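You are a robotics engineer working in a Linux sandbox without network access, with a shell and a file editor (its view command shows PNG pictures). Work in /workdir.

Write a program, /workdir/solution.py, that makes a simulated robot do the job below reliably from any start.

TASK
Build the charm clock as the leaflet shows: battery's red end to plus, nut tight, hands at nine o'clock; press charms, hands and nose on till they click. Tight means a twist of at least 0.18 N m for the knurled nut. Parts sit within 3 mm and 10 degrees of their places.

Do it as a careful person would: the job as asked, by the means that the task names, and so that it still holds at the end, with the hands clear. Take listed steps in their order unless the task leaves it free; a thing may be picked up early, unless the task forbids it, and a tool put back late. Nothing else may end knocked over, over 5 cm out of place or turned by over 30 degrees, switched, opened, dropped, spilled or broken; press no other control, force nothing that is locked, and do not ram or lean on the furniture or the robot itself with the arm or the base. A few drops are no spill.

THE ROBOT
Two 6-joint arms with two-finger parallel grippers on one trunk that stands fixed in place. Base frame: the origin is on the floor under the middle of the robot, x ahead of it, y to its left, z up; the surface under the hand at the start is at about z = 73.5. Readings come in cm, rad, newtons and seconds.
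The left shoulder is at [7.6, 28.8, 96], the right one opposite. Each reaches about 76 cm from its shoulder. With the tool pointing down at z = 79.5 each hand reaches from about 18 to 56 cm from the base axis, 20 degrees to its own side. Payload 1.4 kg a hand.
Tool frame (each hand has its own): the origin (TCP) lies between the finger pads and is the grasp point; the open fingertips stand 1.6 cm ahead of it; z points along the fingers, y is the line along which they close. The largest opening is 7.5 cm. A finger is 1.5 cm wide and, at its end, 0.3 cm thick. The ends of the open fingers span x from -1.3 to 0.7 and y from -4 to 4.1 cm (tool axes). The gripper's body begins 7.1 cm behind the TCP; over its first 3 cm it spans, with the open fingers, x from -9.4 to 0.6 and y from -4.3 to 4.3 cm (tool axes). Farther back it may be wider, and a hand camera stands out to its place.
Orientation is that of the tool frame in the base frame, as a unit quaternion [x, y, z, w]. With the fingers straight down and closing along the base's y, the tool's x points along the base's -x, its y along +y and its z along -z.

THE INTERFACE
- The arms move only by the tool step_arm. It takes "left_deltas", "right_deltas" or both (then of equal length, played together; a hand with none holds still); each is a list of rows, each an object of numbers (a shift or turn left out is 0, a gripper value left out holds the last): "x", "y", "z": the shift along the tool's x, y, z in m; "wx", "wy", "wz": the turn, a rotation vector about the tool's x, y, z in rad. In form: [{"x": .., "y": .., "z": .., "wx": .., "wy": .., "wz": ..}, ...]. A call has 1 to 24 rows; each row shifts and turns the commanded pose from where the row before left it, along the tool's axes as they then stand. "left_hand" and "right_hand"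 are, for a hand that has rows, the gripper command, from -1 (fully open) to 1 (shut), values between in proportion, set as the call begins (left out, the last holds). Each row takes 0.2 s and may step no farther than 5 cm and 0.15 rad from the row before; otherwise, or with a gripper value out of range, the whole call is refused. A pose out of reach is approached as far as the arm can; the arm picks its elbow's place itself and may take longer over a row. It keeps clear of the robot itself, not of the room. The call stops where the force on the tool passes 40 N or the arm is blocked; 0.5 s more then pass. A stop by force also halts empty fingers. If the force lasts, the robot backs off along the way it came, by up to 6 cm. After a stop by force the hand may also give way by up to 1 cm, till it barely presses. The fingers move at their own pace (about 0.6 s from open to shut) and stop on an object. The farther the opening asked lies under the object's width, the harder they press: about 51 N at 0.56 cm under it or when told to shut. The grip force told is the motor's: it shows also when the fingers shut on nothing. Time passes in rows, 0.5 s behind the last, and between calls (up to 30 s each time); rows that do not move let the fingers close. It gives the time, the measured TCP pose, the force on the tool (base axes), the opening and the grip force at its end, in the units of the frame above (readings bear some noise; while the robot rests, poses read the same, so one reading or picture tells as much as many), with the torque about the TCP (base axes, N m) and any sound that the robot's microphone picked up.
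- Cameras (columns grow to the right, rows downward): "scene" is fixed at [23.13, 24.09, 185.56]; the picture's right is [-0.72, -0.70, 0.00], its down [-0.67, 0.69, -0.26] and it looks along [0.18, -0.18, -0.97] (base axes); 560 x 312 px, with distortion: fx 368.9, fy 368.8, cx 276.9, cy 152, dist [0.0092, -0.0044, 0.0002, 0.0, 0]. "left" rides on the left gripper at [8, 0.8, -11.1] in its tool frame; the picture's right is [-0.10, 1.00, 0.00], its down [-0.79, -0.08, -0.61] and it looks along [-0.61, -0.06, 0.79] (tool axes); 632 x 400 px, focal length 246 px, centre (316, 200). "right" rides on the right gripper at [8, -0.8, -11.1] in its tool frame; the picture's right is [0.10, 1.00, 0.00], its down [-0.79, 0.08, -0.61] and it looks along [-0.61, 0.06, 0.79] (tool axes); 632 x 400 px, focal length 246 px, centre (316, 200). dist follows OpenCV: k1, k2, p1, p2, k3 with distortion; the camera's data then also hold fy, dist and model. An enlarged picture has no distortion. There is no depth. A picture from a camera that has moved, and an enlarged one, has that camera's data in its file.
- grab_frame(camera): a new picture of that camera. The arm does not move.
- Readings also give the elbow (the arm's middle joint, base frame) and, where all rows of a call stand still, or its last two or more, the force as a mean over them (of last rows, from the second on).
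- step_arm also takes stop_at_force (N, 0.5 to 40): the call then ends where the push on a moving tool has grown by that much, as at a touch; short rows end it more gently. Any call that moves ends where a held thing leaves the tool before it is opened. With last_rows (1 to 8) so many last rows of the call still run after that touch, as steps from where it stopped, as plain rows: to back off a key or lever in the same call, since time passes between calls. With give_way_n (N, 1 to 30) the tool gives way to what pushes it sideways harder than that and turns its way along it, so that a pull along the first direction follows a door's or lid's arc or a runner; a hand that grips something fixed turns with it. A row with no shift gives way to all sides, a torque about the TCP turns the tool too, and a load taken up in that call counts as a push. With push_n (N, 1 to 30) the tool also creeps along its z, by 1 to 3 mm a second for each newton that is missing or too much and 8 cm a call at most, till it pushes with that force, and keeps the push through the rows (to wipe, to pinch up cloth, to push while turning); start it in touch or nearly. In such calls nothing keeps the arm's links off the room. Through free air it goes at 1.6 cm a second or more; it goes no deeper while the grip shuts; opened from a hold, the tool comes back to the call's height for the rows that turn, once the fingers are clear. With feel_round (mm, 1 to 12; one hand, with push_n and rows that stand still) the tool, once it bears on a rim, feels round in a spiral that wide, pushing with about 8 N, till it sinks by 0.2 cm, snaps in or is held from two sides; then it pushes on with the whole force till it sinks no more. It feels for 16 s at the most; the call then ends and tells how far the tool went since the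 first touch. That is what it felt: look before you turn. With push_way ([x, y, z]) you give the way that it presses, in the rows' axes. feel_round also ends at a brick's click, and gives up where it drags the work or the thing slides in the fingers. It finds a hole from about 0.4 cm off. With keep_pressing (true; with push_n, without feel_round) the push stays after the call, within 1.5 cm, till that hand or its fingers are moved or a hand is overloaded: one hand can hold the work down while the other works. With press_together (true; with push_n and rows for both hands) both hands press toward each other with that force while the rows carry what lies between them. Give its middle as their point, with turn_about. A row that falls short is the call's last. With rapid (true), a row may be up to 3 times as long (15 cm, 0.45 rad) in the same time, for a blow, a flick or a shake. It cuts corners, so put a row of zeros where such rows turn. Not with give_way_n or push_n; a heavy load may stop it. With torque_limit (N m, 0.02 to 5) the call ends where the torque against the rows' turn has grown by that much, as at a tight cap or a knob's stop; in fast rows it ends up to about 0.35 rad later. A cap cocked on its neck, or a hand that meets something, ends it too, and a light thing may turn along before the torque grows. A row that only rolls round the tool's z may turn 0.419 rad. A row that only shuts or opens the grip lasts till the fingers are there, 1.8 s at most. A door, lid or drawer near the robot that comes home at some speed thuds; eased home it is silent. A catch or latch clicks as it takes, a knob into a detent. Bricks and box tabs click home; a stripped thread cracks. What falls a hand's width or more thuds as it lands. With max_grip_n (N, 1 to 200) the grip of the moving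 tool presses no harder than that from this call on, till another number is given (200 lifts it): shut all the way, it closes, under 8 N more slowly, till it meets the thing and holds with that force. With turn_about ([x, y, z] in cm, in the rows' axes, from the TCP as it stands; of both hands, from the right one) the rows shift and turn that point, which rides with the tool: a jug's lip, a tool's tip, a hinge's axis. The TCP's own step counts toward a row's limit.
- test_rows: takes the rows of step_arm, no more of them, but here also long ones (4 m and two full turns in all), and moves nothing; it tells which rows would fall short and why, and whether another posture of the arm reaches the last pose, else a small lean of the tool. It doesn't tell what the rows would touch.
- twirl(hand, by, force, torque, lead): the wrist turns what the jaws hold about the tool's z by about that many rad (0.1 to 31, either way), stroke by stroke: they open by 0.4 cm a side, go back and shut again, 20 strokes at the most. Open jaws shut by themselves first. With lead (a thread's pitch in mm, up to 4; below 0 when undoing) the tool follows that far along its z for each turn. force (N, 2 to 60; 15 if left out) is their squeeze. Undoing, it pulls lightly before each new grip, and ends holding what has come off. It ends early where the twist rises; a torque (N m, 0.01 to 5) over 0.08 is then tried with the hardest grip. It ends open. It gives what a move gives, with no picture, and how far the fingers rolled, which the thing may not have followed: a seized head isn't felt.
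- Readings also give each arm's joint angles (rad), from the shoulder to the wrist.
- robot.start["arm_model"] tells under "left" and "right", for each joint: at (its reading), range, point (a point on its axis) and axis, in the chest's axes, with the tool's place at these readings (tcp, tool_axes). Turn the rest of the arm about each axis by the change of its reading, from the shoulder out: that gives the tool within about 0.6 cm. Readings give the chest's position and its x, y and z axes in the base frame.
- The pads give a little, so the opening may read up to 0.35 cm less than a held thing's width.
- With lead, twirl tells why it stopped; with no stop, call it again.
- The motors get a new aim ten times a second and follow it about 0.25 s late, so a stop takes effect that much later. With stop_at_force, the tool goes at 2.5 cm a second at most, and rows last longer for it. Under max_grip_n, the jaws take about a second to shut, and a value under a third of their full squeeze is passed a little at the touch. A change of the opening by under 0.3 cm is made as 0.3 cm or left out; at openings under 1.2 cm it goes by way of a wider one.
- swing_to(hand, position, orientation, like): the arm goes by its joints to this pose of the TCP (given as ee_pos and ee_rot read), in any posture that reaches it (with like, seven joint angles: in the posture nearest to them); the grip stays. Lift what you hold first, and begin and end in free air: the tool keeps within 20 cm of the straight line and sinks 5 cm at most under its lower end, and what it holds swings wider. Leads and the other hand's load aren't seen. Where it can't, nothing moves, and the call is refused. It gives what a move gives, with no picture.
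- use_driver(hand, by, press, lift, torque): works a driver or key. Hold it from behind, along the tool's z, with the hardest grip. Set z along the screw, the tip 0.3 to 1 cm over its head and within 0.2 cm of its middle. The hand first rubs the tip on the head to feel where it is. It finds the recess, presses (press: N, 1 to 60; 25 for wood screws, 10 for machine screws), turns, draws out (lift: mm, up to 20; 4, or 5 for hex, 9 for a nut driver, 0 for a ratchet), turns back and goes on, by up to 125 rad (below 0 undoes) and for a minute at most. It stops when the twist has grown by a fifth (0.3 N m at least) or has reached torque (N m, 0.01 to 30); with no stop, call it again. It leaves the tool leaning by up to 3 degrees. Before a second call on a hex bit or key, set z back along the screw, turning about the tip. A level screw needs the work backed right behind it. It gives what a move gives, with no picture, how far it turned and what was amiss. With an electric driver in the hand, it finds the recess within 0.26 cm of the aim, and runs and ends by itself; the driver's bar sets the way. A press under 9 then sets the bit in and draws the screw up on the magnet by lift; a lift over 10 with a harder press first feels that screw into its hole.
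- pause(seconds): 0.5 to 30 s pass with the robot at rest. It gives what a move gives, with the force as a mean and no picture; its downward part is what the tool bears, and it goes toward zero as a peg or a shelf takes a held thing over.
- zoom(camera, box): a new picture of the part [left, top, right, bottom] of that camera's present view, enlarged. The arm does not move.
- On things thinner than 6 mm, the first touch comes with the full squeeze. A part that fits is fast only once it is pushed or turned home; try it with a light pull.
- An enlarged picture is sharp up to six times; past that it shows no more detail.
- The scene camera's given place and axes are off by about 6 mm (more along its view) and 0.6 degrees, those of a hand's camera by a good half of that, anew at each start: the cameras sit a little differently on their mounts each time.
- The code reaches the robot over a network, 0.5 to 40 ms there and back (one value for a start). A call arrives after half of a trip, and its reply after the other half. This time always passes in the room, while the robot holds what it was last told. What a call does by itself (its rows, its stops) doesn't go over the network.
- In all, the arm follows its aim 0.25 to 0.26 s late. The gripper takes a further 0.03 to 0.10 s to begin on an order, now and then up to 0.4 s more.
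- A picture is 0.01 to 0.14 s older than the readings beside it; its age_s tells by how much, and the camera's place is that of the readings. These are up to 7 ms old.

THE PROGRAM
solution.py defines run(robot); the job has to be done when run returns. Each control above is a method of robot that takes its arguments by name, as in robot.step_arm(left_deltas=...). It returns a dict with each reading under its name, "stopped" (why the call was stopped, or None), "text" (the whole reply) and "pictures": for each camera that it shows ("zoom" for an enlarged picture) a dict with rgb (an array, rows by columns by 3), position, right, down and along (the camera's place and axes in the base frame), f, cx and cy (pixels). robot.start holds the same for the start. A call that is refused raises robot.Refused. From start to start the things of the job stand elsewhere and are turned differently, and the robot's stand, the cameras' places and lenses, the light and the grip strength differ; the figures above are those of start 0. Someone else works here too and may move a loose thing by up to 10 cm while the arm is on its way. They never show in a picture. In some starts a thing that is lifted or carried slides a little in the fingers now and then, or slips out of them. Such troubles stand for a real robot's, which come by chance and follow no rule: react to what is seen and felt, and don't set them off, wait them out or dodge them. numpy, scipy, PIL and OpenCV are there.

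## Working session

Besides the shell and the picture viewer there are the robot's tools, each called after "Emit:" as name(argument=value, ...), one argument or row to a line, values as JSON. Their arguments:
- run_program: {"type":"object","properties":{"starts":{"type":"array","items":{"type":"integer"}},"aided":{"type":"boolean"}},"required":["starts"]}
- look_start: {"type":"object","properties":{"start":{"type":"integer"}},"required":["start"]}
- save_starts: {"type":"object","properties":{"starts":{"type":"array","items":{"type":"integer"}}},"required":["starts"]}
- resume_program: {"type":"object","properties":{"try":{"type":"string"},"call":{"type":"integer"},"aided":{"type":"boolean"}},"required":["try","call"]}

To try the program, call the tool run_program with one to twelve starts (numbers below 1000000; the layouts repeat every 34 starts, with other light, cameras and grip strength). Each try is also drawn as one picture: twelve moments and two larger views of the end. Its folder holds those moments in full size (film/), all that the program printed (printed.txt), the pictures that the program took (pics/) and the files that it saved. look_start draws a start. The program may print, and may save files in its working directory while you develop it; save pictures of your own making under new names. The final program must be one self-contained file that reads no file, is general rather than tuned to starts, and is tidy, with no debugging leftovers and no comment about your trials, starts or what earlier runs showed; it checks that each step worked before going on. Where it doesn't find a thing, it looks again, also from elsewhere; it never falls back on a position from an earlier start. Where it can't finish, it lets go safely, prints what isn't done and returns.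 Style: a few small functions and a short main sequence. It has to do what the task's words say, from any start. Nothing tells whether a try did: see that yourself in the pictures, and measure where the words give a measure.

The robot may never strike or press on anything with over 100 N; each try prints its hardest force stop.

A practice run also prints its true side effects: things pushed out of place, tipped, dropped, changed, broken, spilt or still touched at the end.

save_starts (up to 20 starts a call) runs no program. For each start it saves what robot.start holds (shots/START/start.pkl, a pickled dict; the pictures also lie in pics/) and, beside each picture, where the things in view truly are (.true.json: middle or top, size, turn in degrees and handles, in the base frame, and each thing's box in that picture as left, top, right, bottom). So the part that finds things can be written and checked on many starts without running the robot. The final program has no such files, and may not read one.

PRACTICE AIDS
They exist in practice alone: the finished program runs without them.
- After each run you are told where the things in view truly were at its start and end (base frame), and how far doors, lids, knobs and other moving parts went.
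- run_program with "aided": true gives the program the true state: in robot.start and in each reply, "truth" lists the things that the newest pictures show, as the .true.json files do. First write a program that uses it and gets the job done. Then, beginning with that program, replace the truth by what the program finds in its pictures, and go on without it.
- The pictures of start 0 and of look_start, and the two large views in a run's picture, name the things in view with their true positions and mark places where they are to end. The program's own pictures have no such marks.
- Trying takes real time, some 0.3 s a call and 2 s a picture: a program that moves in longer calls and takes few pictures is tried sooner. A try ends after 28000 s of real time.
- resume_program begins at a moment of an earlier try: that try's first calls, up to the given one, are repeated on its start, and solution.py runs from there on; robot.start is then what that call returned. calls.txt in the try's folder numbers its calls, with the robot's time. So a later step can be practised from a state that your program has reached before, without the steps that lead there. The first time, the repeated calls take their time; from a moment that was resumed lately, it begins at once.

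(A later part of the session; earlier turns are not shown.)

View /tmp/a.png

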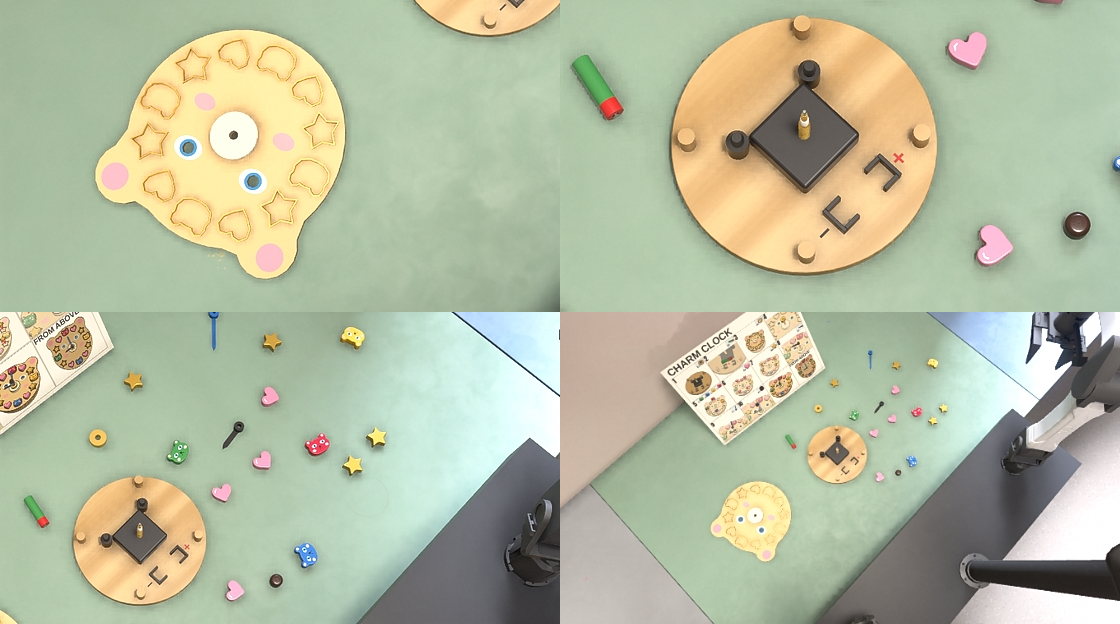

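View /tmp/b.png

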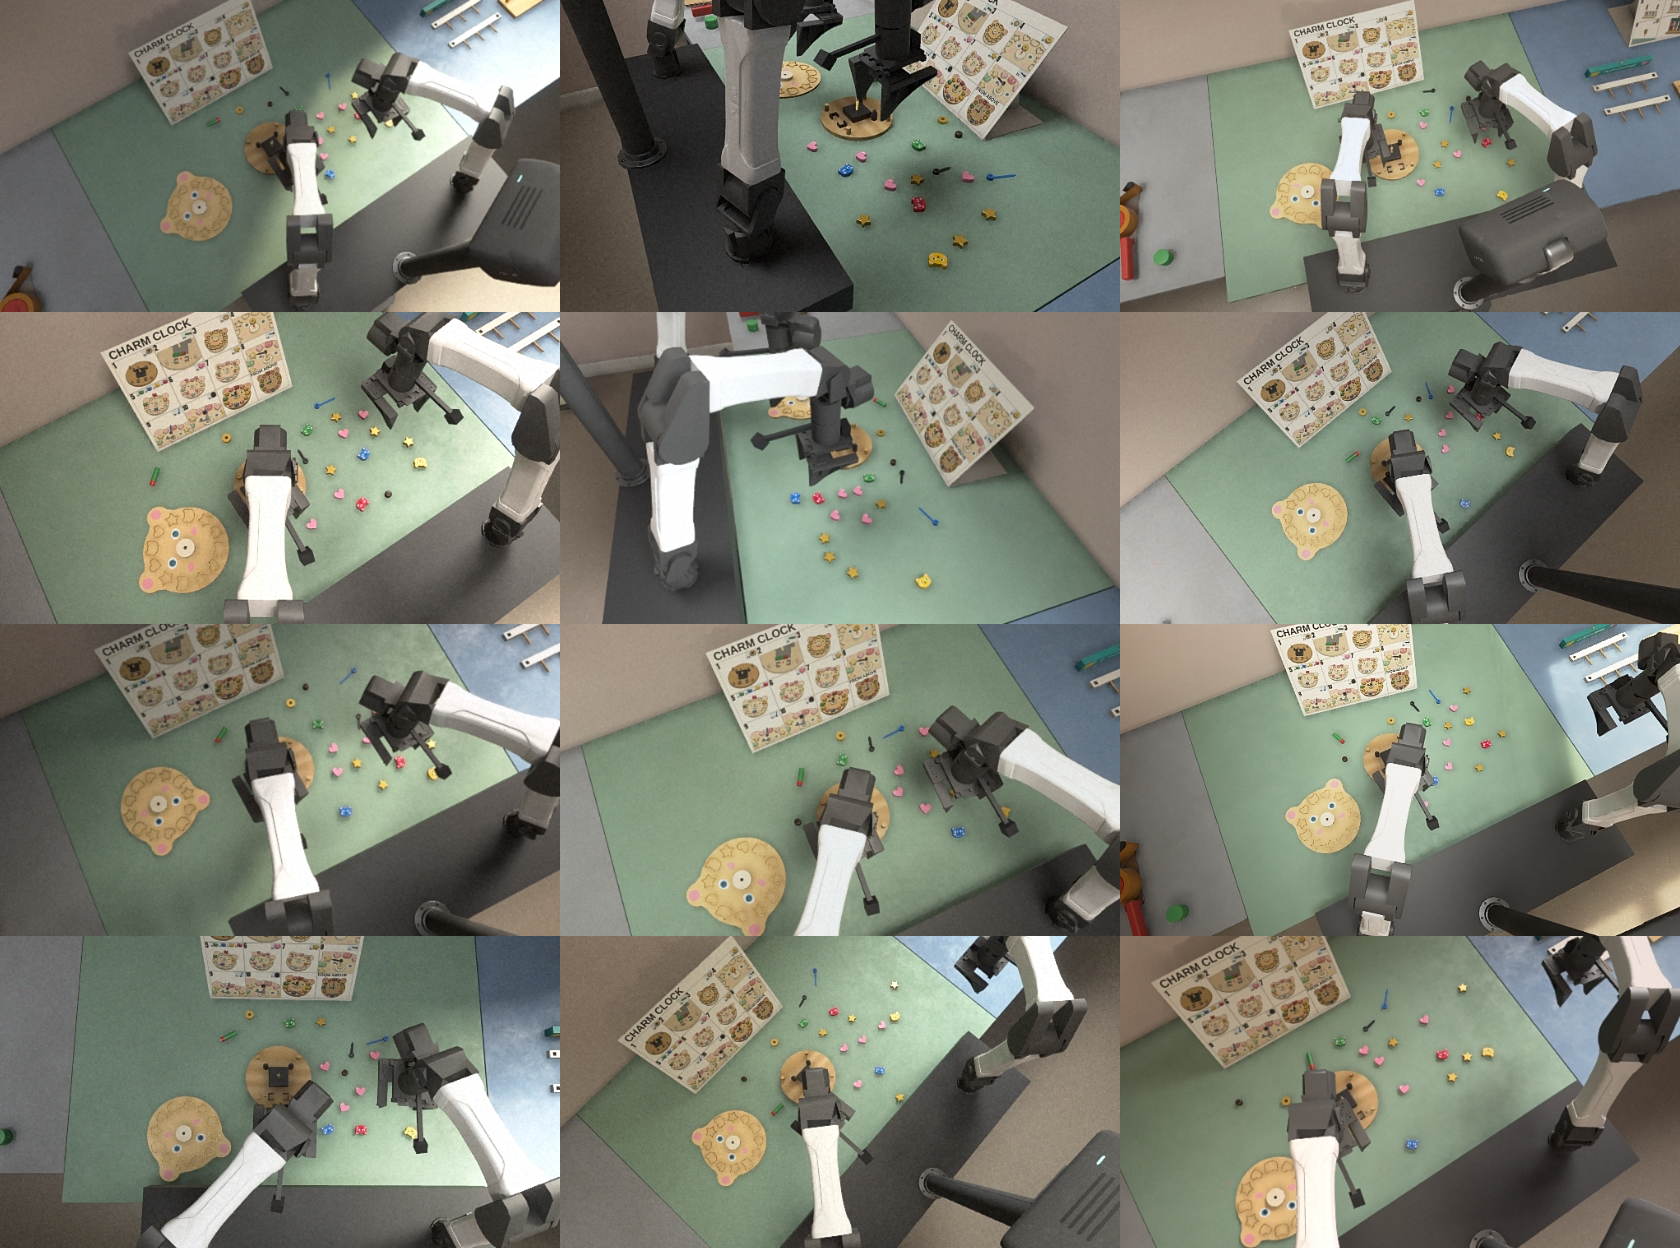

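View /workdir/runs/004_start0/film.png

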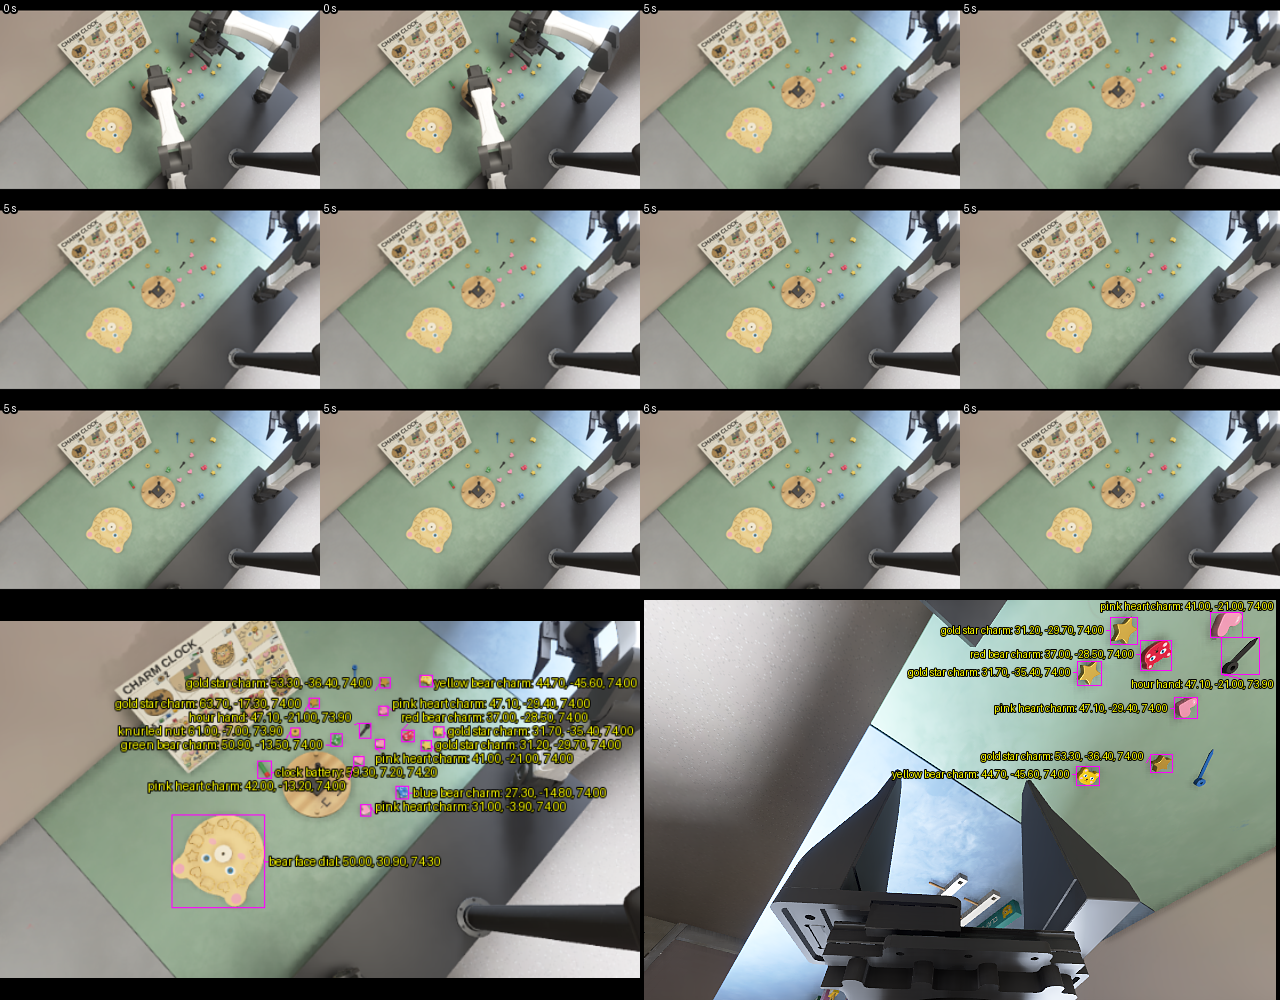

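```bash
mkdir -p /workdir/dev; cd /workdir/dev; cat > kin0.py <<'EOF'
import numpy as np, pickle, os, time
from scipy.spatial.transform import Rotation as R
from scipy.optimize import least_squares
import cv2

def rz(a): return R.from_euler('z',a).as_matrix()
def ry(a): return R.from_euler('y',a).as_matrix()
def rx(a): return R.from_euler('x',a).as_matrix()
def rotv(v): return R.from_rotvec(v).as_matrix()
def vrot(m): return R.from_matrix(m).as_rotvec()
DOWN=np.diag([-1.,1,-1])
def tool(yaw,pitch=0,roll=0):
    # pitch>0: fingers lean outward
    return rz(yaw)@ry(-pitch)@rx(roll)@DOWN

class Kin:
    def __init__(s,start,hand):
        m=start['arm_model'][hand]
        s.idx=[0,1,3,4,5,6]
        s.at=np.array(m['at'])[s.idx]; s.rng=np.array(m['range'])[s.idx]
        s.pt=np.array(m['point'])[s.idx]+[0,0,96.0]; ax=np.array(m['axis'])[s.idx]
        s.ax=ax/np.linalg.norm(ax,axis=1)[:,None]
        s.tcp=np.array(m['tcp'])+[0,0,96.0]; s.R=R.from_matrix(np.array(m['tool_axes']).T).as_matrix()
    def fk(s,q,jac=False):
        M=np.eye(3); t=np.zeros(3); A=[];P=[]
        for i in range(6):
            A.append(M@s.ax[i]);P.append(M@s.pt[i]+t)
            r=rotv(s.ax[i]*(q[i]-s.at[i]))
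            t=t+M@(s.pt[i]-r@s.pt[i]); M=M@r
        p=M@s.tcp+t
        if jac:
            A=np.array(A);P=np.array(P)
            return p,M@s.R,np.vstack([np.cross(A,p-P).T,A.T])
        return p,M@s.R
    def ik(s,p,Rm,q0=None):
        q=s.at.copy() if q0 is None else np.array(q0)
        for it in range(100):
            a,B,J=s.fk(q,True)
            e=np.r_[p-a,20*vrot(Rm@B.T)]; J[3:]*=20
            if np.linalg.norm(e)<1e-3: break
            dq=np.linalg.solve(J.T@J+0.5*np.eye(6),J.T@e)
            dq*=min(1,0.3/np.abs(dq).max())
            q=np.clip(q+dq,s.rng[:,0],s.rng[:,1])
        return q,np.linalg.norm(e)

def rows(p0, r0, p1, r1, step=4.0, ang=0.14, n=1):
    p0=np.array(p0,float); p1=np.array(p1,float)
    rv=vrot(r0.T@r1)
    n=int(max(n,np.ceil(np.linalg.norm(p1-p0)/step),np.ceil(np.linalg.norm(rv)/ang)))
    out=[]
    for i in range(n):
        ri=r0@rotv(rv*i/n)
        d=ri.T@((p1-p0)/n)/100
        out.append(dict(x=d[0],y=d[1],z=d[2],wx=rv[0]/n,wy=rv[1]/n,wz=rv[2]/n))
    return out

LOG=[]
class Arm:
    def __init__(s,robot,hand):
        s.robot=robot;s.hand=hand;s.kin=Kin(robot.start,hand)
        s.read(robot.start); s.cp,s.cR=s.p.copy(),s.R.copy()
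    def read(s,r):
        s.last=r
        s.p=np.array(r[s.hand+'_ee_pos']);s.R=R.from_quat(r[s.hand+'_ee_rot']).as_matrix()
        s.q=np.array(r[s.hand+'_joint angles'])[s.kin.idx]; s.w=r[s.hand+'_width']; s.F=np.array(r[s.hand+'_contact_force'])
    def go(s,p,Rm,grip=None,step=4.0,n=1,**kw):
        rr=rows(s.cp,s.cR,p,Rm,step=step,n=n)
        if grip is not None: kw[s.hand+'_hand']=grip
        for i in range(0,len(rr),24):
            r=s.robot.step_arm(**{s.hand+'_deltas':rr[i:i+24]},**kw)
        s.cp,s.cR=np.array(p,float),Rm
        s.read(r)
        LOG.append(dict(kind='go',hand=s.hand,cp=s.cp,cR=s.cR,**{k:v for k,v in r.items() if k!='pictures'}))
        return r
    def err(s): return np.round(s.p-s.cp,2),np.round(np.degrees(vrot(s.R@s.cR.T)),2)
    def snap(s,box=None,cam=None,tag=''):
        cam=cam or s.hand
        r=s.robot.grab_frame(camera=cam) if box is None else s.robot.zoom(camera=cam,box=[float(b) for b in box])
        pic=r['pictures'][cam if box is None else 'zoom']
        LOG.append(dict(kind='pic',tag=tag,cam=cam,hand=s.hand,pic=pic,p=s.p,R=s.R,q=s.q,w=s.w,F=s.F,cp=s.cp,cR=s.cR,truth=r.get('truth')))
        return pic
def proj(pic,X):
    d=np.asarray(X,float)-pic['position']
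    z=d@pic['along']
    return np.stack([pic['cx']+pic['f']*(d@pic['right'])/z,pic['cy']+pic['f']*(d@pic['down'])/z],-1)
def backproj(pic,uv,z):
    uv=np.asarray(uv,float)
    d=pic['along']+((uv[...,:1]-pic['cx'])*pic['right']+(uv[...,1:]-pic['cy'])*pic['down'])/pic['f']
    return pic['position']+d*((z-pic['position'][2])/d[...,2:])
def boxat(uv,k,W=632,H=400):
    w,h=W/k,H/k
    x=min(max(uv[0]-w/2,0),W-w);y=min(max(uv[1]-h/2,0),H-h)
    return [x,y,x+w,y+h]
def save():
    pickle.dump(LOG,open('log.pkl','wb'))
EOF
cat > t.py <<'EOF'
from kin0 import *
import json
s=pickle.load(open('../shots/0/start.pkl','rb'))
pic=dict(json.load(open('../runs/004_start0/pics/013_zoom.json')))
for k in pic: pic[k]=np.array(pic[k])
print(backproj(pic,[804-560,146],74.3),backproj(pic,[[686-560,139],[920-560,135],[801-560,26],[805-560,252]],76.5), backproj(pic,[1077-560,226],74.3))
pic=dict(json.load(open('../runs/004_start0/pics/014_zoom.json')))
for k in pic: pic[k]=np.array(pic[k])
print(backproj(pic,[213,10],74))
for h in ('left','right'):
    k=Kin(s,h)
    print(k.fk(np.array(s[h+'_joint angles'])[k.idx]))
    for q in ([0,0,0,0,0,0],[0,0,np.pi/2,np.pi/2,np.pi/2,0]):
        p,M,J=k.fk(np.array(q,float),True); print(np.round(p,2),np.round(M,3)); print(np.round(J,2))
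k=Kin(s,'right')
for pitch in (0,15,30,45,60):
  for yaw in (0,60,90,115):
    best=0
    for r in np.arange(30,80,0.5):
        q,e=k.ik(np.array([6+r,-30,75.5]),tool(np.radians(yaw),np.radians(pitch)),[0,.6,1.3,1.2,1.57,np.radians(yaw)])
        if e<0.05: best=r
    print(pitch,yaw,best,end=' | ')
  print()
EOF
python3 t.py
```

```text
[45.72616856  0.88059788 74.3       ] [[51.47774646  6.67857529 76.5       ]
 [40.08193218 -4.83556301 76.5       ]
 [51.57821134 -4.81937361 76.5       ]
 [39.99576566  6.66250641 76.5       ]] [28.07193137 -8.23403712 74.3       ]
[ 61.97883025 -31.79756586  74.        ]
(array([32.64792885,  7.58447724, 95.55083878]), array([[-0.99990032,  0.00506126,  0.01318088],
       [ 0.0050199 ,  0.99998238, -0.0031689 ],
       [-0.01319668, -0.00310242, -0.99990811]]))
[  6.39  13.37 154.3 ] [[ 1.  0. -0.]
 [-0. -0. -1.]
 [-0.  1. -0.]]
[[-1.663e+01  5.830e+01  3.191e+01  7.410e+00  0.000e+00  1.000e-02]
 [-3.900e-01 -0.000e+00 -0.000e+00 -0.000e+00  0.000e+00  0.000e+00]
 [-0.000e+00  1.610e+00  1.610e+00 -4.400e+00  1.663e+01 -4.410e+00]
 [ 0.000e+00  0.000e+00  0.000e+00  0.000e+00 -1.000e+00  0.000e+00]
 [ 0.000e+00  1.000e+00  1.000e+00  1.000e+00  0.000e+00  1.000e+00]
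 [-1.000e+00  0.000e+00 -0.000e+00 -0.000e+00  0.000e+00  0.000e+00]]
[ 28.1   30.   104.36] [[-1.  0. -0.]
 [ 0.  1. -0.]
 [ 0. -0. -1.]]
[[ 0.000e+00  8.360e+00 -1.803e+01 -2.404e+01  0.000e+00 -1.000e-02]
 [-2.210e+01 -0.000e+00  0.000e+00  0.000e+00  1.663e+01 -4.410e+00]
 [ 0.000e+00 -2.009e+01 -2.010e+01  4.400e+00  0.000e+00  0.000e+00]
 [ 0.000e+00  0.000e+00  0.000e+00  0.000e+00  1.000e+00  0.000e+00]
 [ 0.000e+00  1.000e+00  1.000e+00  1.000e+00 -0.000e+00  0.000e+00]
 [-1.000e+00  0.000e+00 -0.000e+00 -0.000e+00 -0.000e+00  1.000e+00]]
(array([ 33.06730274, -21.98999407,  99.96159369]), array([[-9.99901465e-01,  6.66013356e-05,  1.40376452e-02],
       [ 1.33226275e-05,  9.99992797e-01, -3.79547569e-03],
       [-1.40377969e-02, -3.79491468e-03, -9.99894264e-01]]))
[  6.41 -13.37 154.3 ] [[ 1.  0.  0.]
 [-0. -0.  1.]
 [ 0. -1. -0.]]
[[-16.63  58.3   31.9    7.4   -0.     0.  ]
 [  0.41  -0.    -0.    -0.     0.    -0.  ]
 [  0.     1.59   1.59  -4.41  16.63  -4.4 ]
 [  0.     0.     0.     0.     1.     0.  ]
 [  0.     1.     1.     1.    -0.     1.  ]
 [  1.     0.     0.    -0.     0.    -0.  ]]
[ 28.1  -30.   104.37] [[-1. -0.  0.]
 [-0.  1.  0.]
 [-0.  0. -1.]]
[[  0.     8.37 -18.03 -24.03  -0.    -0.  ]
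 [ 22.1   -0.     0.     0.   -16.63   4.4 ]
 [ -0.   -20.1  -20.1    4.41  -0.     0.  ]
 [  0.     0.     0.     0.    -1.     0.  ]
 [  0.     1.     1.     1.     0.     0.  ]
 [  1.     0.     0.     0.    -0.    -1.  ]]
0 0 49.0 | 0 60 51.0 | 0 90 53.0 | 0 115 0 | 
15 0 55.5 | 15 60 54.5 | 15 90 53.5 | 15 115 0 | 
30 0 61.5 | 30 60 57.5 | 30 90 53.0 | 30 115 0 | 
45 0 67.5 | 45 60 60.0 | 45 90 51.5 | 45 115 0 | 
60 0 72.0 | 60 60 62.0 | 60 90 48.5 | 60 115 0 | 
```

```bash
cd /workdir/dev; cat > e1.py <<'EOF'
CAM={'left':np.array([8,0.8,-11.1]),'right':np.array([8,-0.8,-11.1])}
def view(a,X,pitch,dist,off=0,k=4,tag='',yaw=None,full=True):
    # camera sees X at angle (37.7+pitch-off) from vertical
    X=np.array(X,float)
    sh=np.array([6,30 if a.hand=='left' else -30])
    if yaw is None: yaw=np.arctan2(*(X[:2]-sh)[::-1])
    M=tool(yaw,np.radians(pitch))
    t=np.radians(37.7-off)
    d=M@np.array([-np.sin(t),0,np.cos(t)])
    p=X-d*dist-M@CAM[a.hand]
    q,e=a.kin.ik(p,M,a.q)
    if e>0.1 or p[2]<77: print('skip',tag,e,p); return
    if a.cp[2]<86: a.go([a.cp[0],a.cp[1],86],a.cR)
    if p[2]<86: a.go([p[0],p[1],86],M)
    a.go(p,M)
    print(tag,a.err(),a.F)
    pic=a.snap(tag=tag+'_full')
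    uv=proj(pic,X)
    if k: a.snap(boxat(uv,k),tag=tag)
def run(robot):
    print(os.getcwd(),os.listdir('.'))
    L=Arm(robot,'left');Rr=Arm(robot,'right')
    Rr.go([18,-52,100],tool(-1.0))
    view(L,[45.7,0.9,75],0,26,15,1.6,'base_top')
    view(L,[45.7,0.9,76.5],35,22,8,3,'base_side')
    view(L,[40,0.9,75],0,19,22,3,'clips')
    view(L,[50,30.9,74],0,27,15,1.6,'dial_top')
    view(L,[50,30.9,74],-15,24,15,1.5,'dial_top2')
    view(L,[50,30.9,74.5],35,20,8,3,'dial_side')
    view(L,[44,30.9,74],0,17,25,3,'dial_rim')
    view(L,[59.3,7.2,74.2],25,19,20,3,'battery')
    L.go([18,52,100],tool(1.0))
    view(Rr,[61,-7,74],25,19,20,4,'nut')
    view(Rr,[47.1,-21,74],0,17,25,3.5,'hour')
    view(Rr,[47.1,-21,74],35,19,8,4,'hour_side')
    view(Rr,[62,-31.8,74],15,19,25,3,'minute')
    view(Rr,[62,-31.8,74],35,19,8,3,'minute_side')
    view(Rr,[37,-28.5,74.3],0,17,25,4,'red')
    view(Rr,[41,-21,74.3],0,17,25,4,'heart')
    view(Rr,[31.2,-29.7,74.3],0,17,25,4,'star')
    view(Rr,[28.07,-8.2,74.3],0,17,25,4,'nose')
    view(Rr,[53.3,-36.4,74.3],35,19,8,4,'star_side')
    view(Rr,[50.9,-13.5,74.3],35,19,8,4,'green_side')
    # small steps
    Rr.go([40,-25,85],tool(0))
    for d in ([0.1,0,0],[0.1,0,0],[0.1,0,0],[0.1,0,0],[0.1,0,0],[0,0,0],[-0.1,0,0],[-0.1,0,0],[-0.1,0,0],[-0.1,0,0],[-0.1,0,0],[0,0.2,0],[0,0.2,0],[0,0.2,0],[0,-0.2,0],[0,-0.2,0],[0,-0.2,0],[0,0,-0.2],[0,0,-0.2],[0,0,-0.2],[0,0,0.2],[0,0,0.2],[0,0,0.2]):
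        Rr.go(Rr.cp+d,Rr.cR); print(d,Rr.p,Rr.err(),Rr.F)
    save()
EOF
cat kin0.py e1.py > ../solution.py
```

```text
(no output)
```

Emit:
run_program(
  starts=[0],
  aided=true,
)

```text
start 0: the program ran to its end; ended at 83 s after 102 calls; force stops 0; side effects: none; picture: runs/005_start0/film.png
truly, at the start (base frame, cm): bear face dial middle [50.0, 30.9, 74.3], turned 17.0 degrees; clock battery middle [59.3, 7.2, 74.2], turned 167.0 degrees; knurled nut middle [61.0, -7.0, 73.9], turned -95.0 degrees; red bear charm middle [37.0, -28.5, 74.0], turned -106.0 degrees; pink heart charm middle [31.0, -3.9, 74.0], turned -55.0 degrees; gold star charm middle [63.7, -17.3, 74.0], turned -113.0 degrees; yellow bear charm middle [44.7, -45.6, 74.0], turned 15.0 degrees; gold star charm middle [31.7, -35.4, 74.0], turned -55.0 degrees; pink heart charm middle [47.1, -29.4, 74.0], turned -62.0 degrees; blue bear charm middle [27.3, -14.8, 74.0], turned -23.0 degrees; pink heart charm middle [41.0, -21.0, 74.0], turned -95.0 degrees; gold star charm middle [31.2, -29.7, 74.0], turned 100.0 degrees; green bear charm middle [50.9, -13.5, 74.0], turned -71.0 degrees; gold star charm middle [53.3, -36.4, 74.0], turned -90.0 degrees; pink heart charm middle [42.0, -13.2, 74.0], turned -116.0 degrees; hour hand middle [47.1, -21.0, 73.9], turned -83.0 degrees
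truly, at the end (base frame, cm): bear face dial middle [50.0, 30.9, 74.3], turned 17.0 degrees; clock battery middle [59.3, 7.2, 74.2], turned 167.0 degrees; knurled nut middle [61.0, -7.0, 73.9], turned -95.0 degrees; red bear charm middle [37.0, -28.5, 74.0], turned -106.0 degrees; pink heart charm middle [31.0, -3.9, 74.0], turned -55.0 degrees; gold star charm middle [63.7, -17.3, 74.0], turned -113.0 degrees; yellow bear charm middle [44.7, -45.6, 74.0], turned 15.0 degrees; gold star charm middle [31.7, -35.4, 74.0], turned -55.0 degrees; pink heart charm middle [47.1, -29.4, 74.0], turned -62.0 degrees; blue bear charm middle [27.3, -14.8, 74.0], turned -23.0 degrees; pink heart charm middle [41.0, -21.0, 74.0], turned -95.0 degrees; gold star charm middle [31.2, -29.7, 74.0], turned 100.0 degrees; green bear charm middle [50.9, -13.5, 74.0], turned -71.0 degrees; pink heart charm middle [42.0, -13.2, 74.0], turned -116.0 degrees; hour hand middle [47.1, -21.0, 73.9], turned -83.0 degrees; minute hand middle [60.9, -32.0, 73.9], turned 43.0 degrees
.7  0.7 -0.2]
[0.1, 0, 0] [ 39.09 -25.25  85.28] (array([-1.11, -0.25,  0.28]), array([ 0.11, -0.11, -0.34])) [-1.2 -0.1  0. ]
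[0.1, 0, 0] [ 39.1  -25.25  85.28] (array([-1.2 , -0.25,  0.28]), array([ 0.11, -0.23, -0.34])) [-1.2 -0.2 -0.7]
[0.1, 0, 0] [ 39.27 -25.24  85.28] (array([-1.13, -0.24,  0.28]), array([ 0.11, -0.23, -0.34])) [-1.6 -0.3  0.3]
[0.1, 0, 0] [ 39.38 -25.24  85.23] (array([-1.12, -0.24,  0.23]), array([ 0.11, -0.11, -0.34])) [-1.5  0.4 -0.2]
[0, 0, 0] [ 39.37 -25.24  85.24] (array([-1.13, -0.24,  0.24]), array([ 0.11, -0.11, -0.34])) [-1.6  0.6 -0.8]
[-0.1, 0, 0] [ 39.41 -25.25  85.25] (array([-0.99, -0.25,  0.25]), array([ 0.11, -0.23, -0.46])) [ 0.5 -0.5 -0.1]
[-0.1, 0, 0] [ 39.4  -25.27  85.25] (array([-0.9 , -0.27,  0.25]), array([ 0.11, -0.11, -0.46])) [-1.4  0.4  0.1]
[-0.1, 0, 0] [ 39.37 -25.28  85.24] (array([-0.83, -0.28,  0.24]), array([ 0.11, -0.11, -0.46])) [ 0.6 -0.5  0.8]
[-0.1, 0, 0] [ 39.16 -25.29  85.14] (array([-0.94, -0.29,  0.14]), array([ 0.  ,  0.23, -0.46])) [ 0.1  0.2 -0.1]
[-0.1, 0, 0] [ 39.04 -25.31  85.09] (array([-0.96, -0.31,  0.09]), array([ 0.  ,  0.46, -0.46])) [2.  0.  0.6]
[0, 0.2, 0] [ 39.02 -25.2   85.09] (array([-0.98, -0.4 ,  0.09]), array([ 0.  ,  0.46, -0.57])) [ 0.9  0.5 -1. ]
[0, 0.2, 0] [ 39.01 -25.1   85.03] (array([-0.99, -0.5 ,  0.03]), array([ 0.  ,  0.46, -0.69])) [ 1.3  0.1 -0.5]
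[0, 0.2, 0] [ 38.98 -24.94  85.04] (array([-1.02, -0.54,  0.04]), array([ 0.  ,  0.46, -0.92])) [-0.3 -0.3 -0.4]
[0, -0.2, 0] [ 38.98 -24.98  85.06] (array([-1.02, -0.38,  0.06]), array([ 0.  ,  0.46, -0.92])) [ 0.8 -0.4  0.1]
[0, -0.2, 0] [ 39.   -25.07  85.07] (array([-1.  , -0.27,  0.07]), array([ 0.  ,  0.46, -1.15])) [ 1.1 -0.2 -0.1]
[0, -0.2, 0] [ 39.   -25.2   85.05] (array([-1.  , -0.2 ,  0.05]), array([ 0.  ,  0.46, -1.15])) [ 0.8 -0.1 -1. ]
[0, 0, -0.2] [ 38.96 -25.21  84.93] (array([-1.04, -0.21,  0.13]), array([ 0.  ,  0.46, -1.15])) [1.4 0.7 0.1]
[0, 0, -0.2] [ 39.02 -25.23  84.85] (array([-0.98, -0.23,  0.25]), array([ 0.  ,  0.34, -1.15])) [2.  1.1 0.3]
[0, 0, -0.2] [ 38.99 -25.26  84.75] (array([-1.01, -0.26,  0.35]), array([ 0.  ,  0.34, -1.15])) [-0.6  0.6  0.8]
[0, 0, 0.2] [ 38.97 -25.25  84.78] (array([-1.03, -0.25,  0.18]), array([ 0.  ,  0.34, -1.15])) [ 0.9  0.2 -0.8]
[0, 0, 0.2] [ 38.94 -25.27  84.8 ] (array([-1.06, -0.27,  0.  ]), array([ 0.  ,  0.34, -1.15])) [-0.6  0.1  1.1]
[0, 0, 0.2] [ 38.9  -25.27  84.84] (array([-1.1 , -0.27, -0.16]), array([ 0.  ,  0.46, -1.15])) [ 0.6  0.3 -0.1]
```

```bash
cd /workdir; head -24 runs/005_start0/printed.txt | cut -c1-200; ls runs/005_start0; cat > dev/mont.py <<'EOF'
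import pickle,sys,numpy as np,cv2
from PIL import Image
def montage(ims,out='/tmp/a.png',cols=2,labels=None,scale=1):
    h=max(i.shape[0] for i in ims);w=max(i.shape[1] for i in ims)
    n=len(ims);rows=(n+cols-1)//cols
    W=np.zeros((rows*h,cols*w,3),np.uint8)
    for k,i in enumerate(ims):
        i=i.copy()
        if i.ndim==2: i=np.dstack([i]*3)
        if labels: cv2.putText(i,str(labels[k]),(4,16),0,0.55,(255,255,0),2 if scale<0.7 else 1)
        W[(k//cols)*h:(k//cols)*h+i.shape[0],(k%cols)*w:(k%cols)*w+i.shape[1]]=i
    if scale!=1: W=cv2.resize(W,None,fx=scale,fy=scale,interpolation=cv2.INTER_AREA)
    Image.fromarray(W).save(out)
EOF
cd dev; python3 -c "
from mont import *
L=pickle.load(open('../runs/005_start0/log.pkl','rb'))
P=[l for l in L if l['kind']=='pic' and not l['tag'].endswith('full')]
montage([p['pic']['rgb'] for p in P[:8]],'/tmp/a.png',2,[p['tag'] for p in P[:8]])
montage([p['pic']['rgb'] for p in P[8:]],'/tmp/b.png',3,[p['tag'] for p in P[8:]],0.75)
"
```

```text
/workdir/runs/005_start0 ['.link', 'solution.py', 'printed.txt', 'pics']
skip base_top 3.926447034712049 [43.58691675  1.45698622 87.88599033]
base_side (array([ 0.26, -0.2 ,  0.77]), array([-0.47, -0.61,  0.24])) [-0.1  0.9  0.6]
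clips (array([-0.1 ,  0.41, -0.21]), array([-0.31, -0.5 ,  0.32])) [-0.5  0.8 -0.8]
dial_top (array([0.18, 0.08, 0.06]), array([-0.43, -2.3 , -0.03])) [-0.2  0.7  1.2]
skip dial_top2 7.2860271522341185 [51.65486424 30.13368216 84.99126776]
dial_side (array([0.28, 0.18, 0.21]), array([-1.05, -1.63, -0.07])) [-0.1 -1.   0.7]
dial_rim (array([0.28, 0.27, 0.43]), array([-0.55, -1.95,  0.36])) [ 0.  -0.6  0.5]
battery (array([ 0.19, -0.01,  1.16]), array([-1.46, -1.73,  0.35])) [-0.5  0.1  1.2]
nut (array([-1.38, -1.3 , -1.86]), array([-0.82,  2.8 , -1.84])) [-1.9 -0.5 -0.4]
hour (array([-0.88, -0.39, -0.47]), array([ 0.02,  0.92, -1.1 ])) [ 3.  -0.1 -0.1]
hour_side (array([-0.86, -0.2 ,  0.78]), array([ 0.41, -0.41, -0.92])) [ 0.4 -1.1  1.4]
skip minute 2.664826015533328 [ 63.79308739 -31.05722179  82.17125458]
minute_side (array([-0.9 , -0.56,  0.83]), array([ 0.42, -0.64, -0.67])) [-0.7  0.2  1.1]
red (array([-0.98, -0.54,  0.78]), array([ 0.02, -0.69, -1.4 ])) [-1.4 -0.2  0.8]
heart (array([-0.78, -0.42,  0.76]), array([ 0.46, -0.87, -1.56])) [ 0.1 -0.1  0.2]
star (array([-0.92, -0.13,  0.47]), array([ 0.01, -0.92, -0.91])) [-0.5  0.   1.4]
nose (array([-0.34,  0.25,  0.85]), array([ 1.05, -0.44, -1.73])) [0.4 0.4 1.1]
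star_side (array([-0.93, -0.49,  0.64]), array([-0.17, -0.37, -1.  ])) [-0.2 -0.1  1. ]
green_side (array([-0.46, -0.49,  0.89]), array([ 0.46, -0.69, -1.72])) [1.  0.9 1.1]
[0.1, 0, 0] [ 38.9  -25.19  85.23] (array([-1.2 , -0.19,  0.23]), array([ 0.11, -0.11, -0.34])) [-0.7  0.7 -0.2]
[0.1, 0, 0] [ 39.09 -25.25  85.28] (array([-1.11, -0.25,  0.28]), array([ 0.11, -0.11, -0.34])) [-1.2 -0.1  0. ]
[0.1, 0, 0] [ 39.1  -25.25  85.28] (array([-1.2 , -0.25,  0.28]), array([ 0.11, -0.23, -0.34])) [-1.2 -0.2 -0.7]
[0.1, 0, 0] [ 39.27 -25.24  85.28] (array([-1.13, -0.24,  0.28]), array([ 0.11, -0.23, -0.34])) [-1.6 -0.3  0.3]
calls.txt
film
film.png
log.pkl
pics
printed.txt
solution.py
```

View /tmp/a.png

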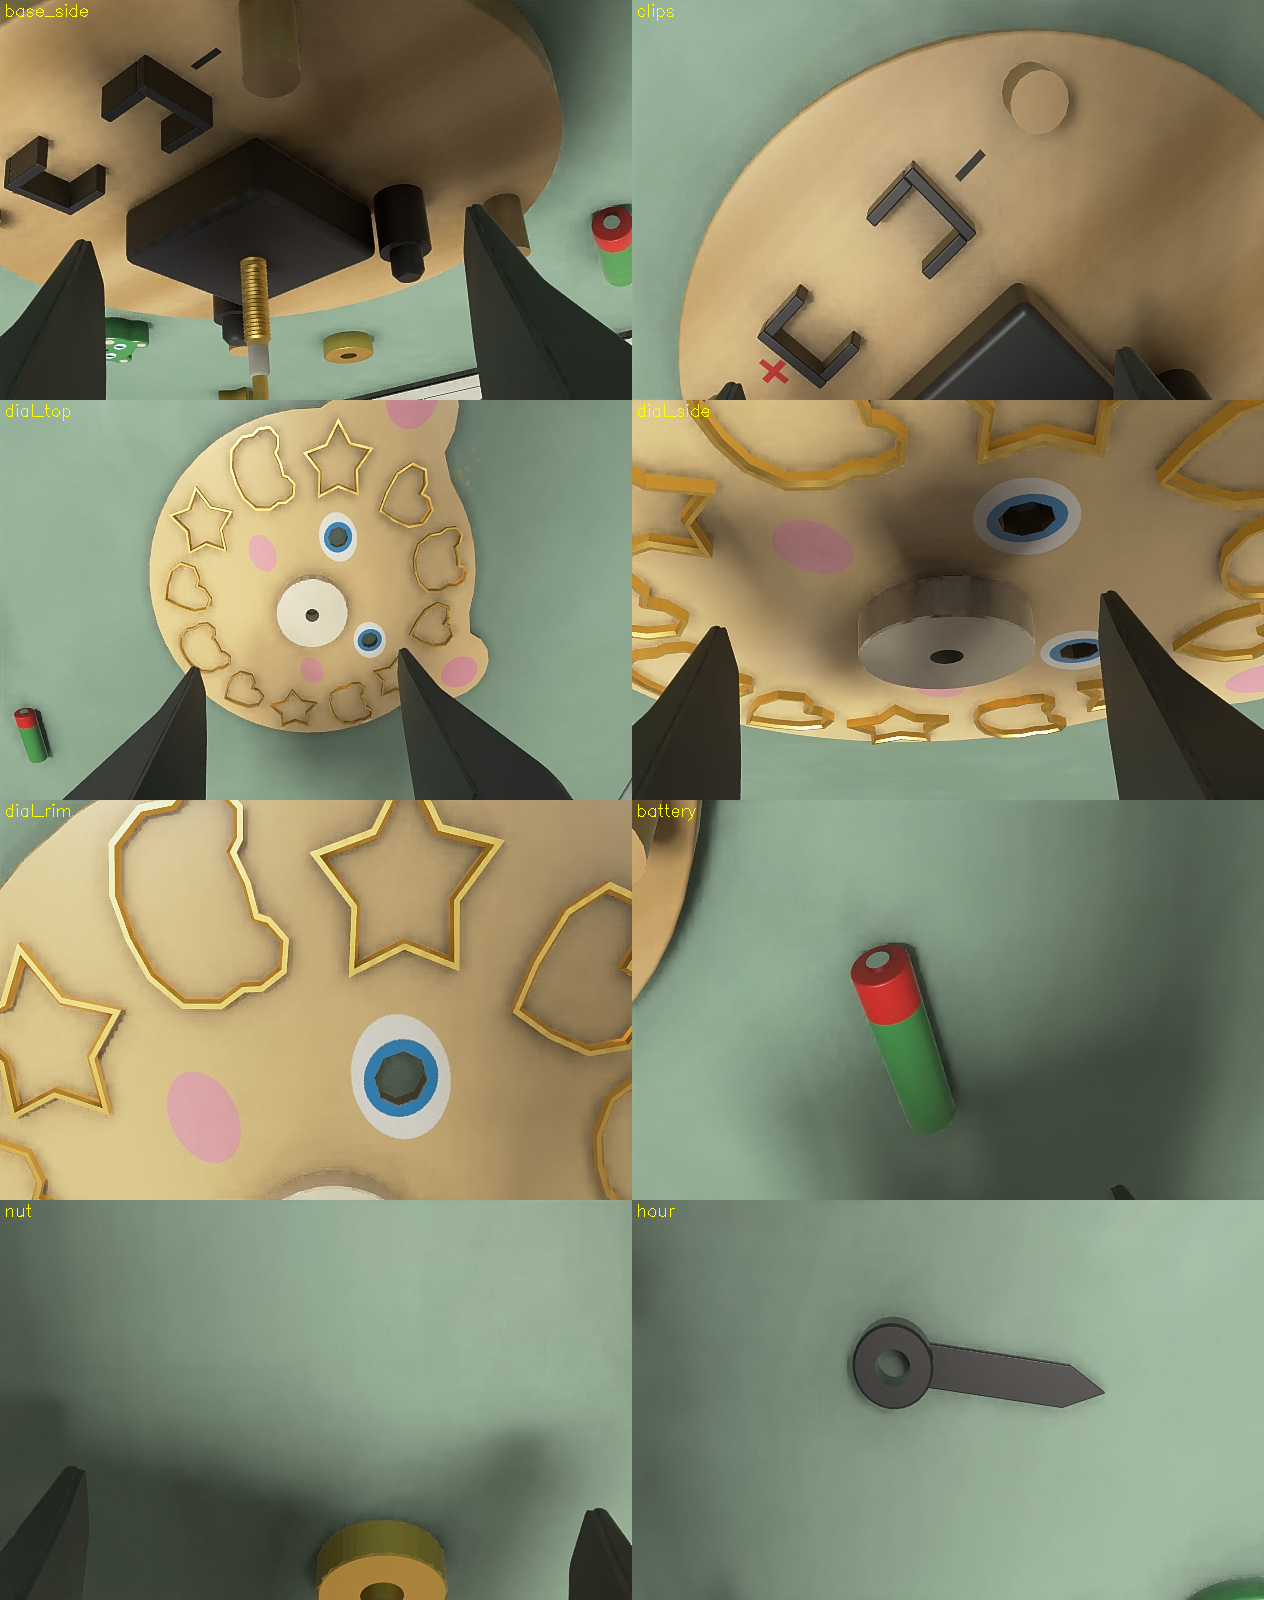

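View /tmp/b.png

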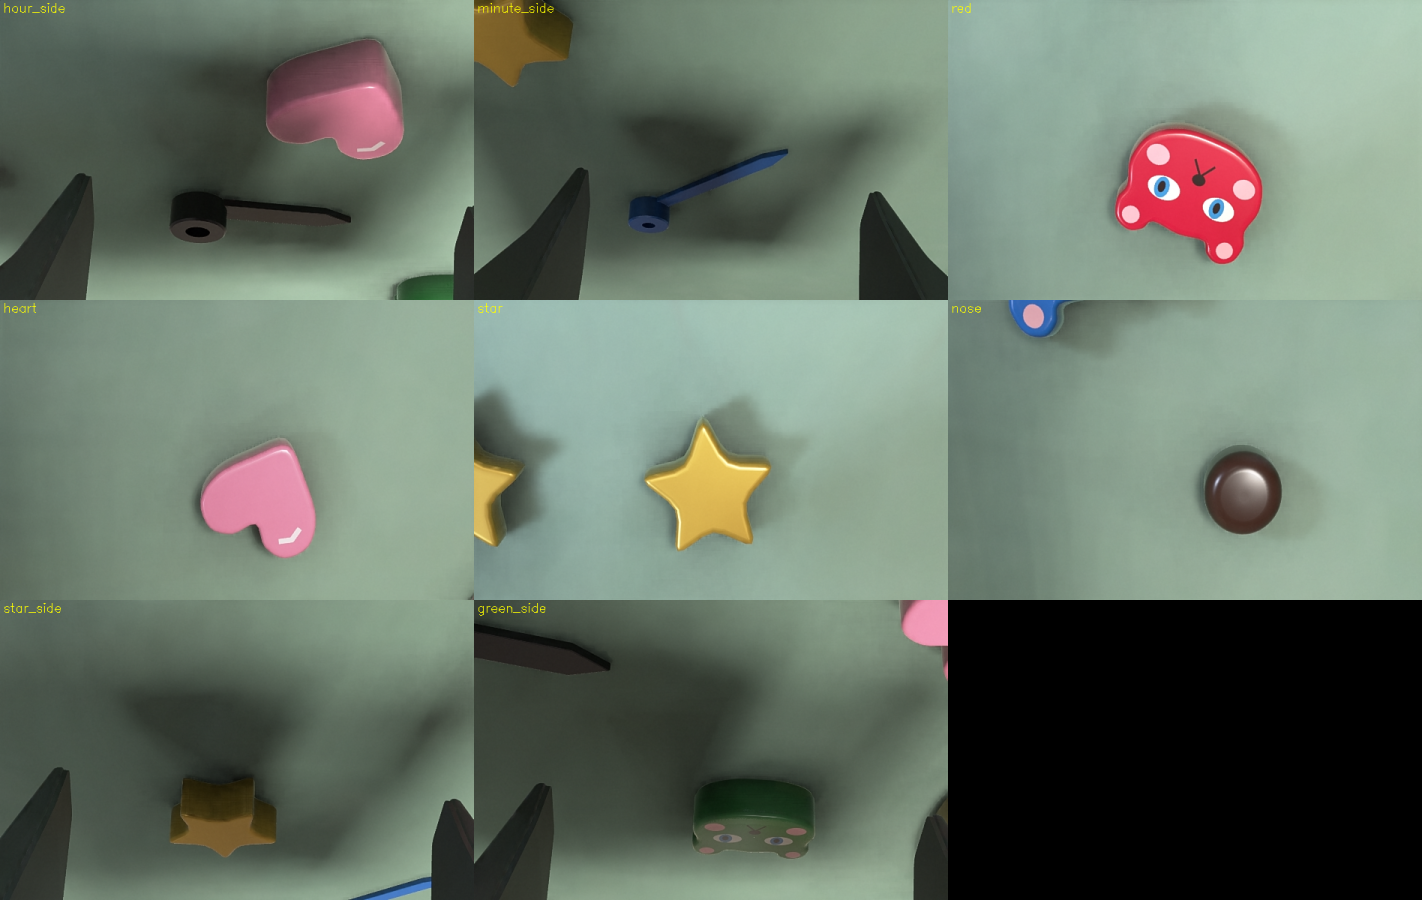

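```bash
cd /workdir/dev; python3 - <<'EOF'
s=open('kin0.py').read()
s=s.replace("rr=rows(s.cp,s.cR,p,Rm,step=step,n=n)","rr=rows(s.p,s.R,p,Rm,step=step,n=n)")
open('kin0.py','w').write(s)
EOF
cat > e2.py <<'EOF'
CAM={'left':np.array([8,0.8,-11.1]),'right':np.array([8,-0.8,-11.1])}
def pose_for(a,X,pitch,dist,off,dyaw=0,roll=0):
    X=np.array(X,float)
    sh=np.array([6,30 if a.hand=='left' else -30])
    yaw=np.arctan2(*(X[:2]-sh)[::-1])+np.radians(dyaw)
    M=tool(yaw,np.radians(pitch),np.radians(roll))
    t=np.radians(37.7-off)
    d=M@np.array([-np.sin(t),0,np.cos(t)])
    p=X-d*dist-M@CAM[a.hand]
    q,e=a.kin.ik(p,M,a.q)
    return p,M,(e<0.1 and q[2]>0.45)
def view(a,X,pitch,dist,off=0,dyaw=0,roll=0,zmin=80):
    p,M,ok=pose_for(a,X,pitch,dist,off,dyaw,roll)
    if not ok or p[2]<zmin: return False
    r=a.go(p,M)
    if r['stopped']: print(r['stopped'])
    return True
def mosaic(a,pic,X,rad,k,tag,cam=None,W=632,H=400,z=0):
    P=proj(pic,np.array(X)+[[rad*np.cos(t),rad*np.sin(t),zz] for t in np.linspace(0,6.28,24) for zz in (0,z)])
    lo=np.maximum(P.min(0),0);hi=np.minimum(P.max(0),[W,H])
    nx=int(np.ceil((hi[0]-lo[0])/(W/k)));ny=int(np.ceil((hi[1]-lo[1])/(H/k)))
    for i in range(nx):
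        for j in range(ny):
            c=(lo+hi)/2+[(i-(nx-1)/2)*W/k*.98,(j-(ny-1)/2)*H/k*.98]
            a.snap(boxat(c,k,W,H),tag=tag,cam=cam)
def run(robot):
    L=Arm(robot,'left');Rr=Arm(robot,'right')
    Rr.go([18,-52,100],tool(-1.0));L.go([18,52,100],tool(1.0))
    pic=L.snap(cam='scene',tag='scene')
    mosaic(L,pic,[50,30.9,74],12,6,'s_dial','scene',560,312)
    mosaic(L,pic,[45.7,0.9,74],10.5,6,'s_base','scene',560,312)
    for X in ([59.3,7.2,74.2],[61,-7,74],[47.1,-21,74],[61,-32,74],[37,-28.5,74],[28,-11,74]):
        L.snap(boxat(proj(pic,X),6,560,312),cam='scene',tag='s_part')
    D=[50,30.9,74];B=[45.7,0.9,74.5]
    for n,args in enumerate([(0,27,17,0),(10,26,20,70)]):
        print(view(L,D,*args)); pic=L.snap(tag=f'dial{n}_full'); mosaic(L,pic,D,12,4,f'dial{n}')
    rng=np.random.default_rng(0);n=0
    while n<36:
        if view(L,D,rng.uniform(-10,35),rng.uniform(20,32),rng.uniform(5,20),rng.uniform(-100,100),rng.uniform(-15,15)):
            n+=1; pic=L.snap(boxat([316,130],1.5),tag='cal')
    view(L,D,0,24,15)
    L.go(L.cp+[0,0,3],L.cR);L.go(L.cp-[0,0,3],L.cR)
    for d in ([0,0,0],[.3,0,0],[.3,0,0],[-.3,0,0],[-.3,0,0],[0,.3,0],[0,.3,0],[0,-.3,0],[0,-.3,0],[0,0,-.4],[0,0,-.4],[0,0,.4],[0,0,.4]):
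        L.go(L.p+d,L.R); L.snap(boxat([316,130],1.5),tag='small')
    L.go([35,20,92],tool(0))
    for n,args in enumerate([(15,26,20,0),(35,27,20,30)]):
        print(view(L,B,*args)); pic=L.snap(tag=f'base{n}_full'); mosaic(L,pic,B,10,3.5,f'base{n}',z=3)
    L.go([25,45,100],tool(1.0))
    for n,args in enumerate([(15,26,20,0),(45,27,20,0)]):
        print(view(Rr,B,*args)); pic=Rr.snap(tag=f'base{n+2}_full'); mosaic(Rr,pic,B,10,3.5,f'base{n+2}',z=3)
    # fingers
    Rr.go([35,-25,95],tool(0))
    for g in (-1,0,0.5,1):
        Rr.go(Rr.p,Rr.R,grip=g,n=5); Rr.snap(boxat([316,220],3),tag='fingers')
    save()
EOF
cat kin0.py e2.py > ../solution.py
```

```text
(no output)
```

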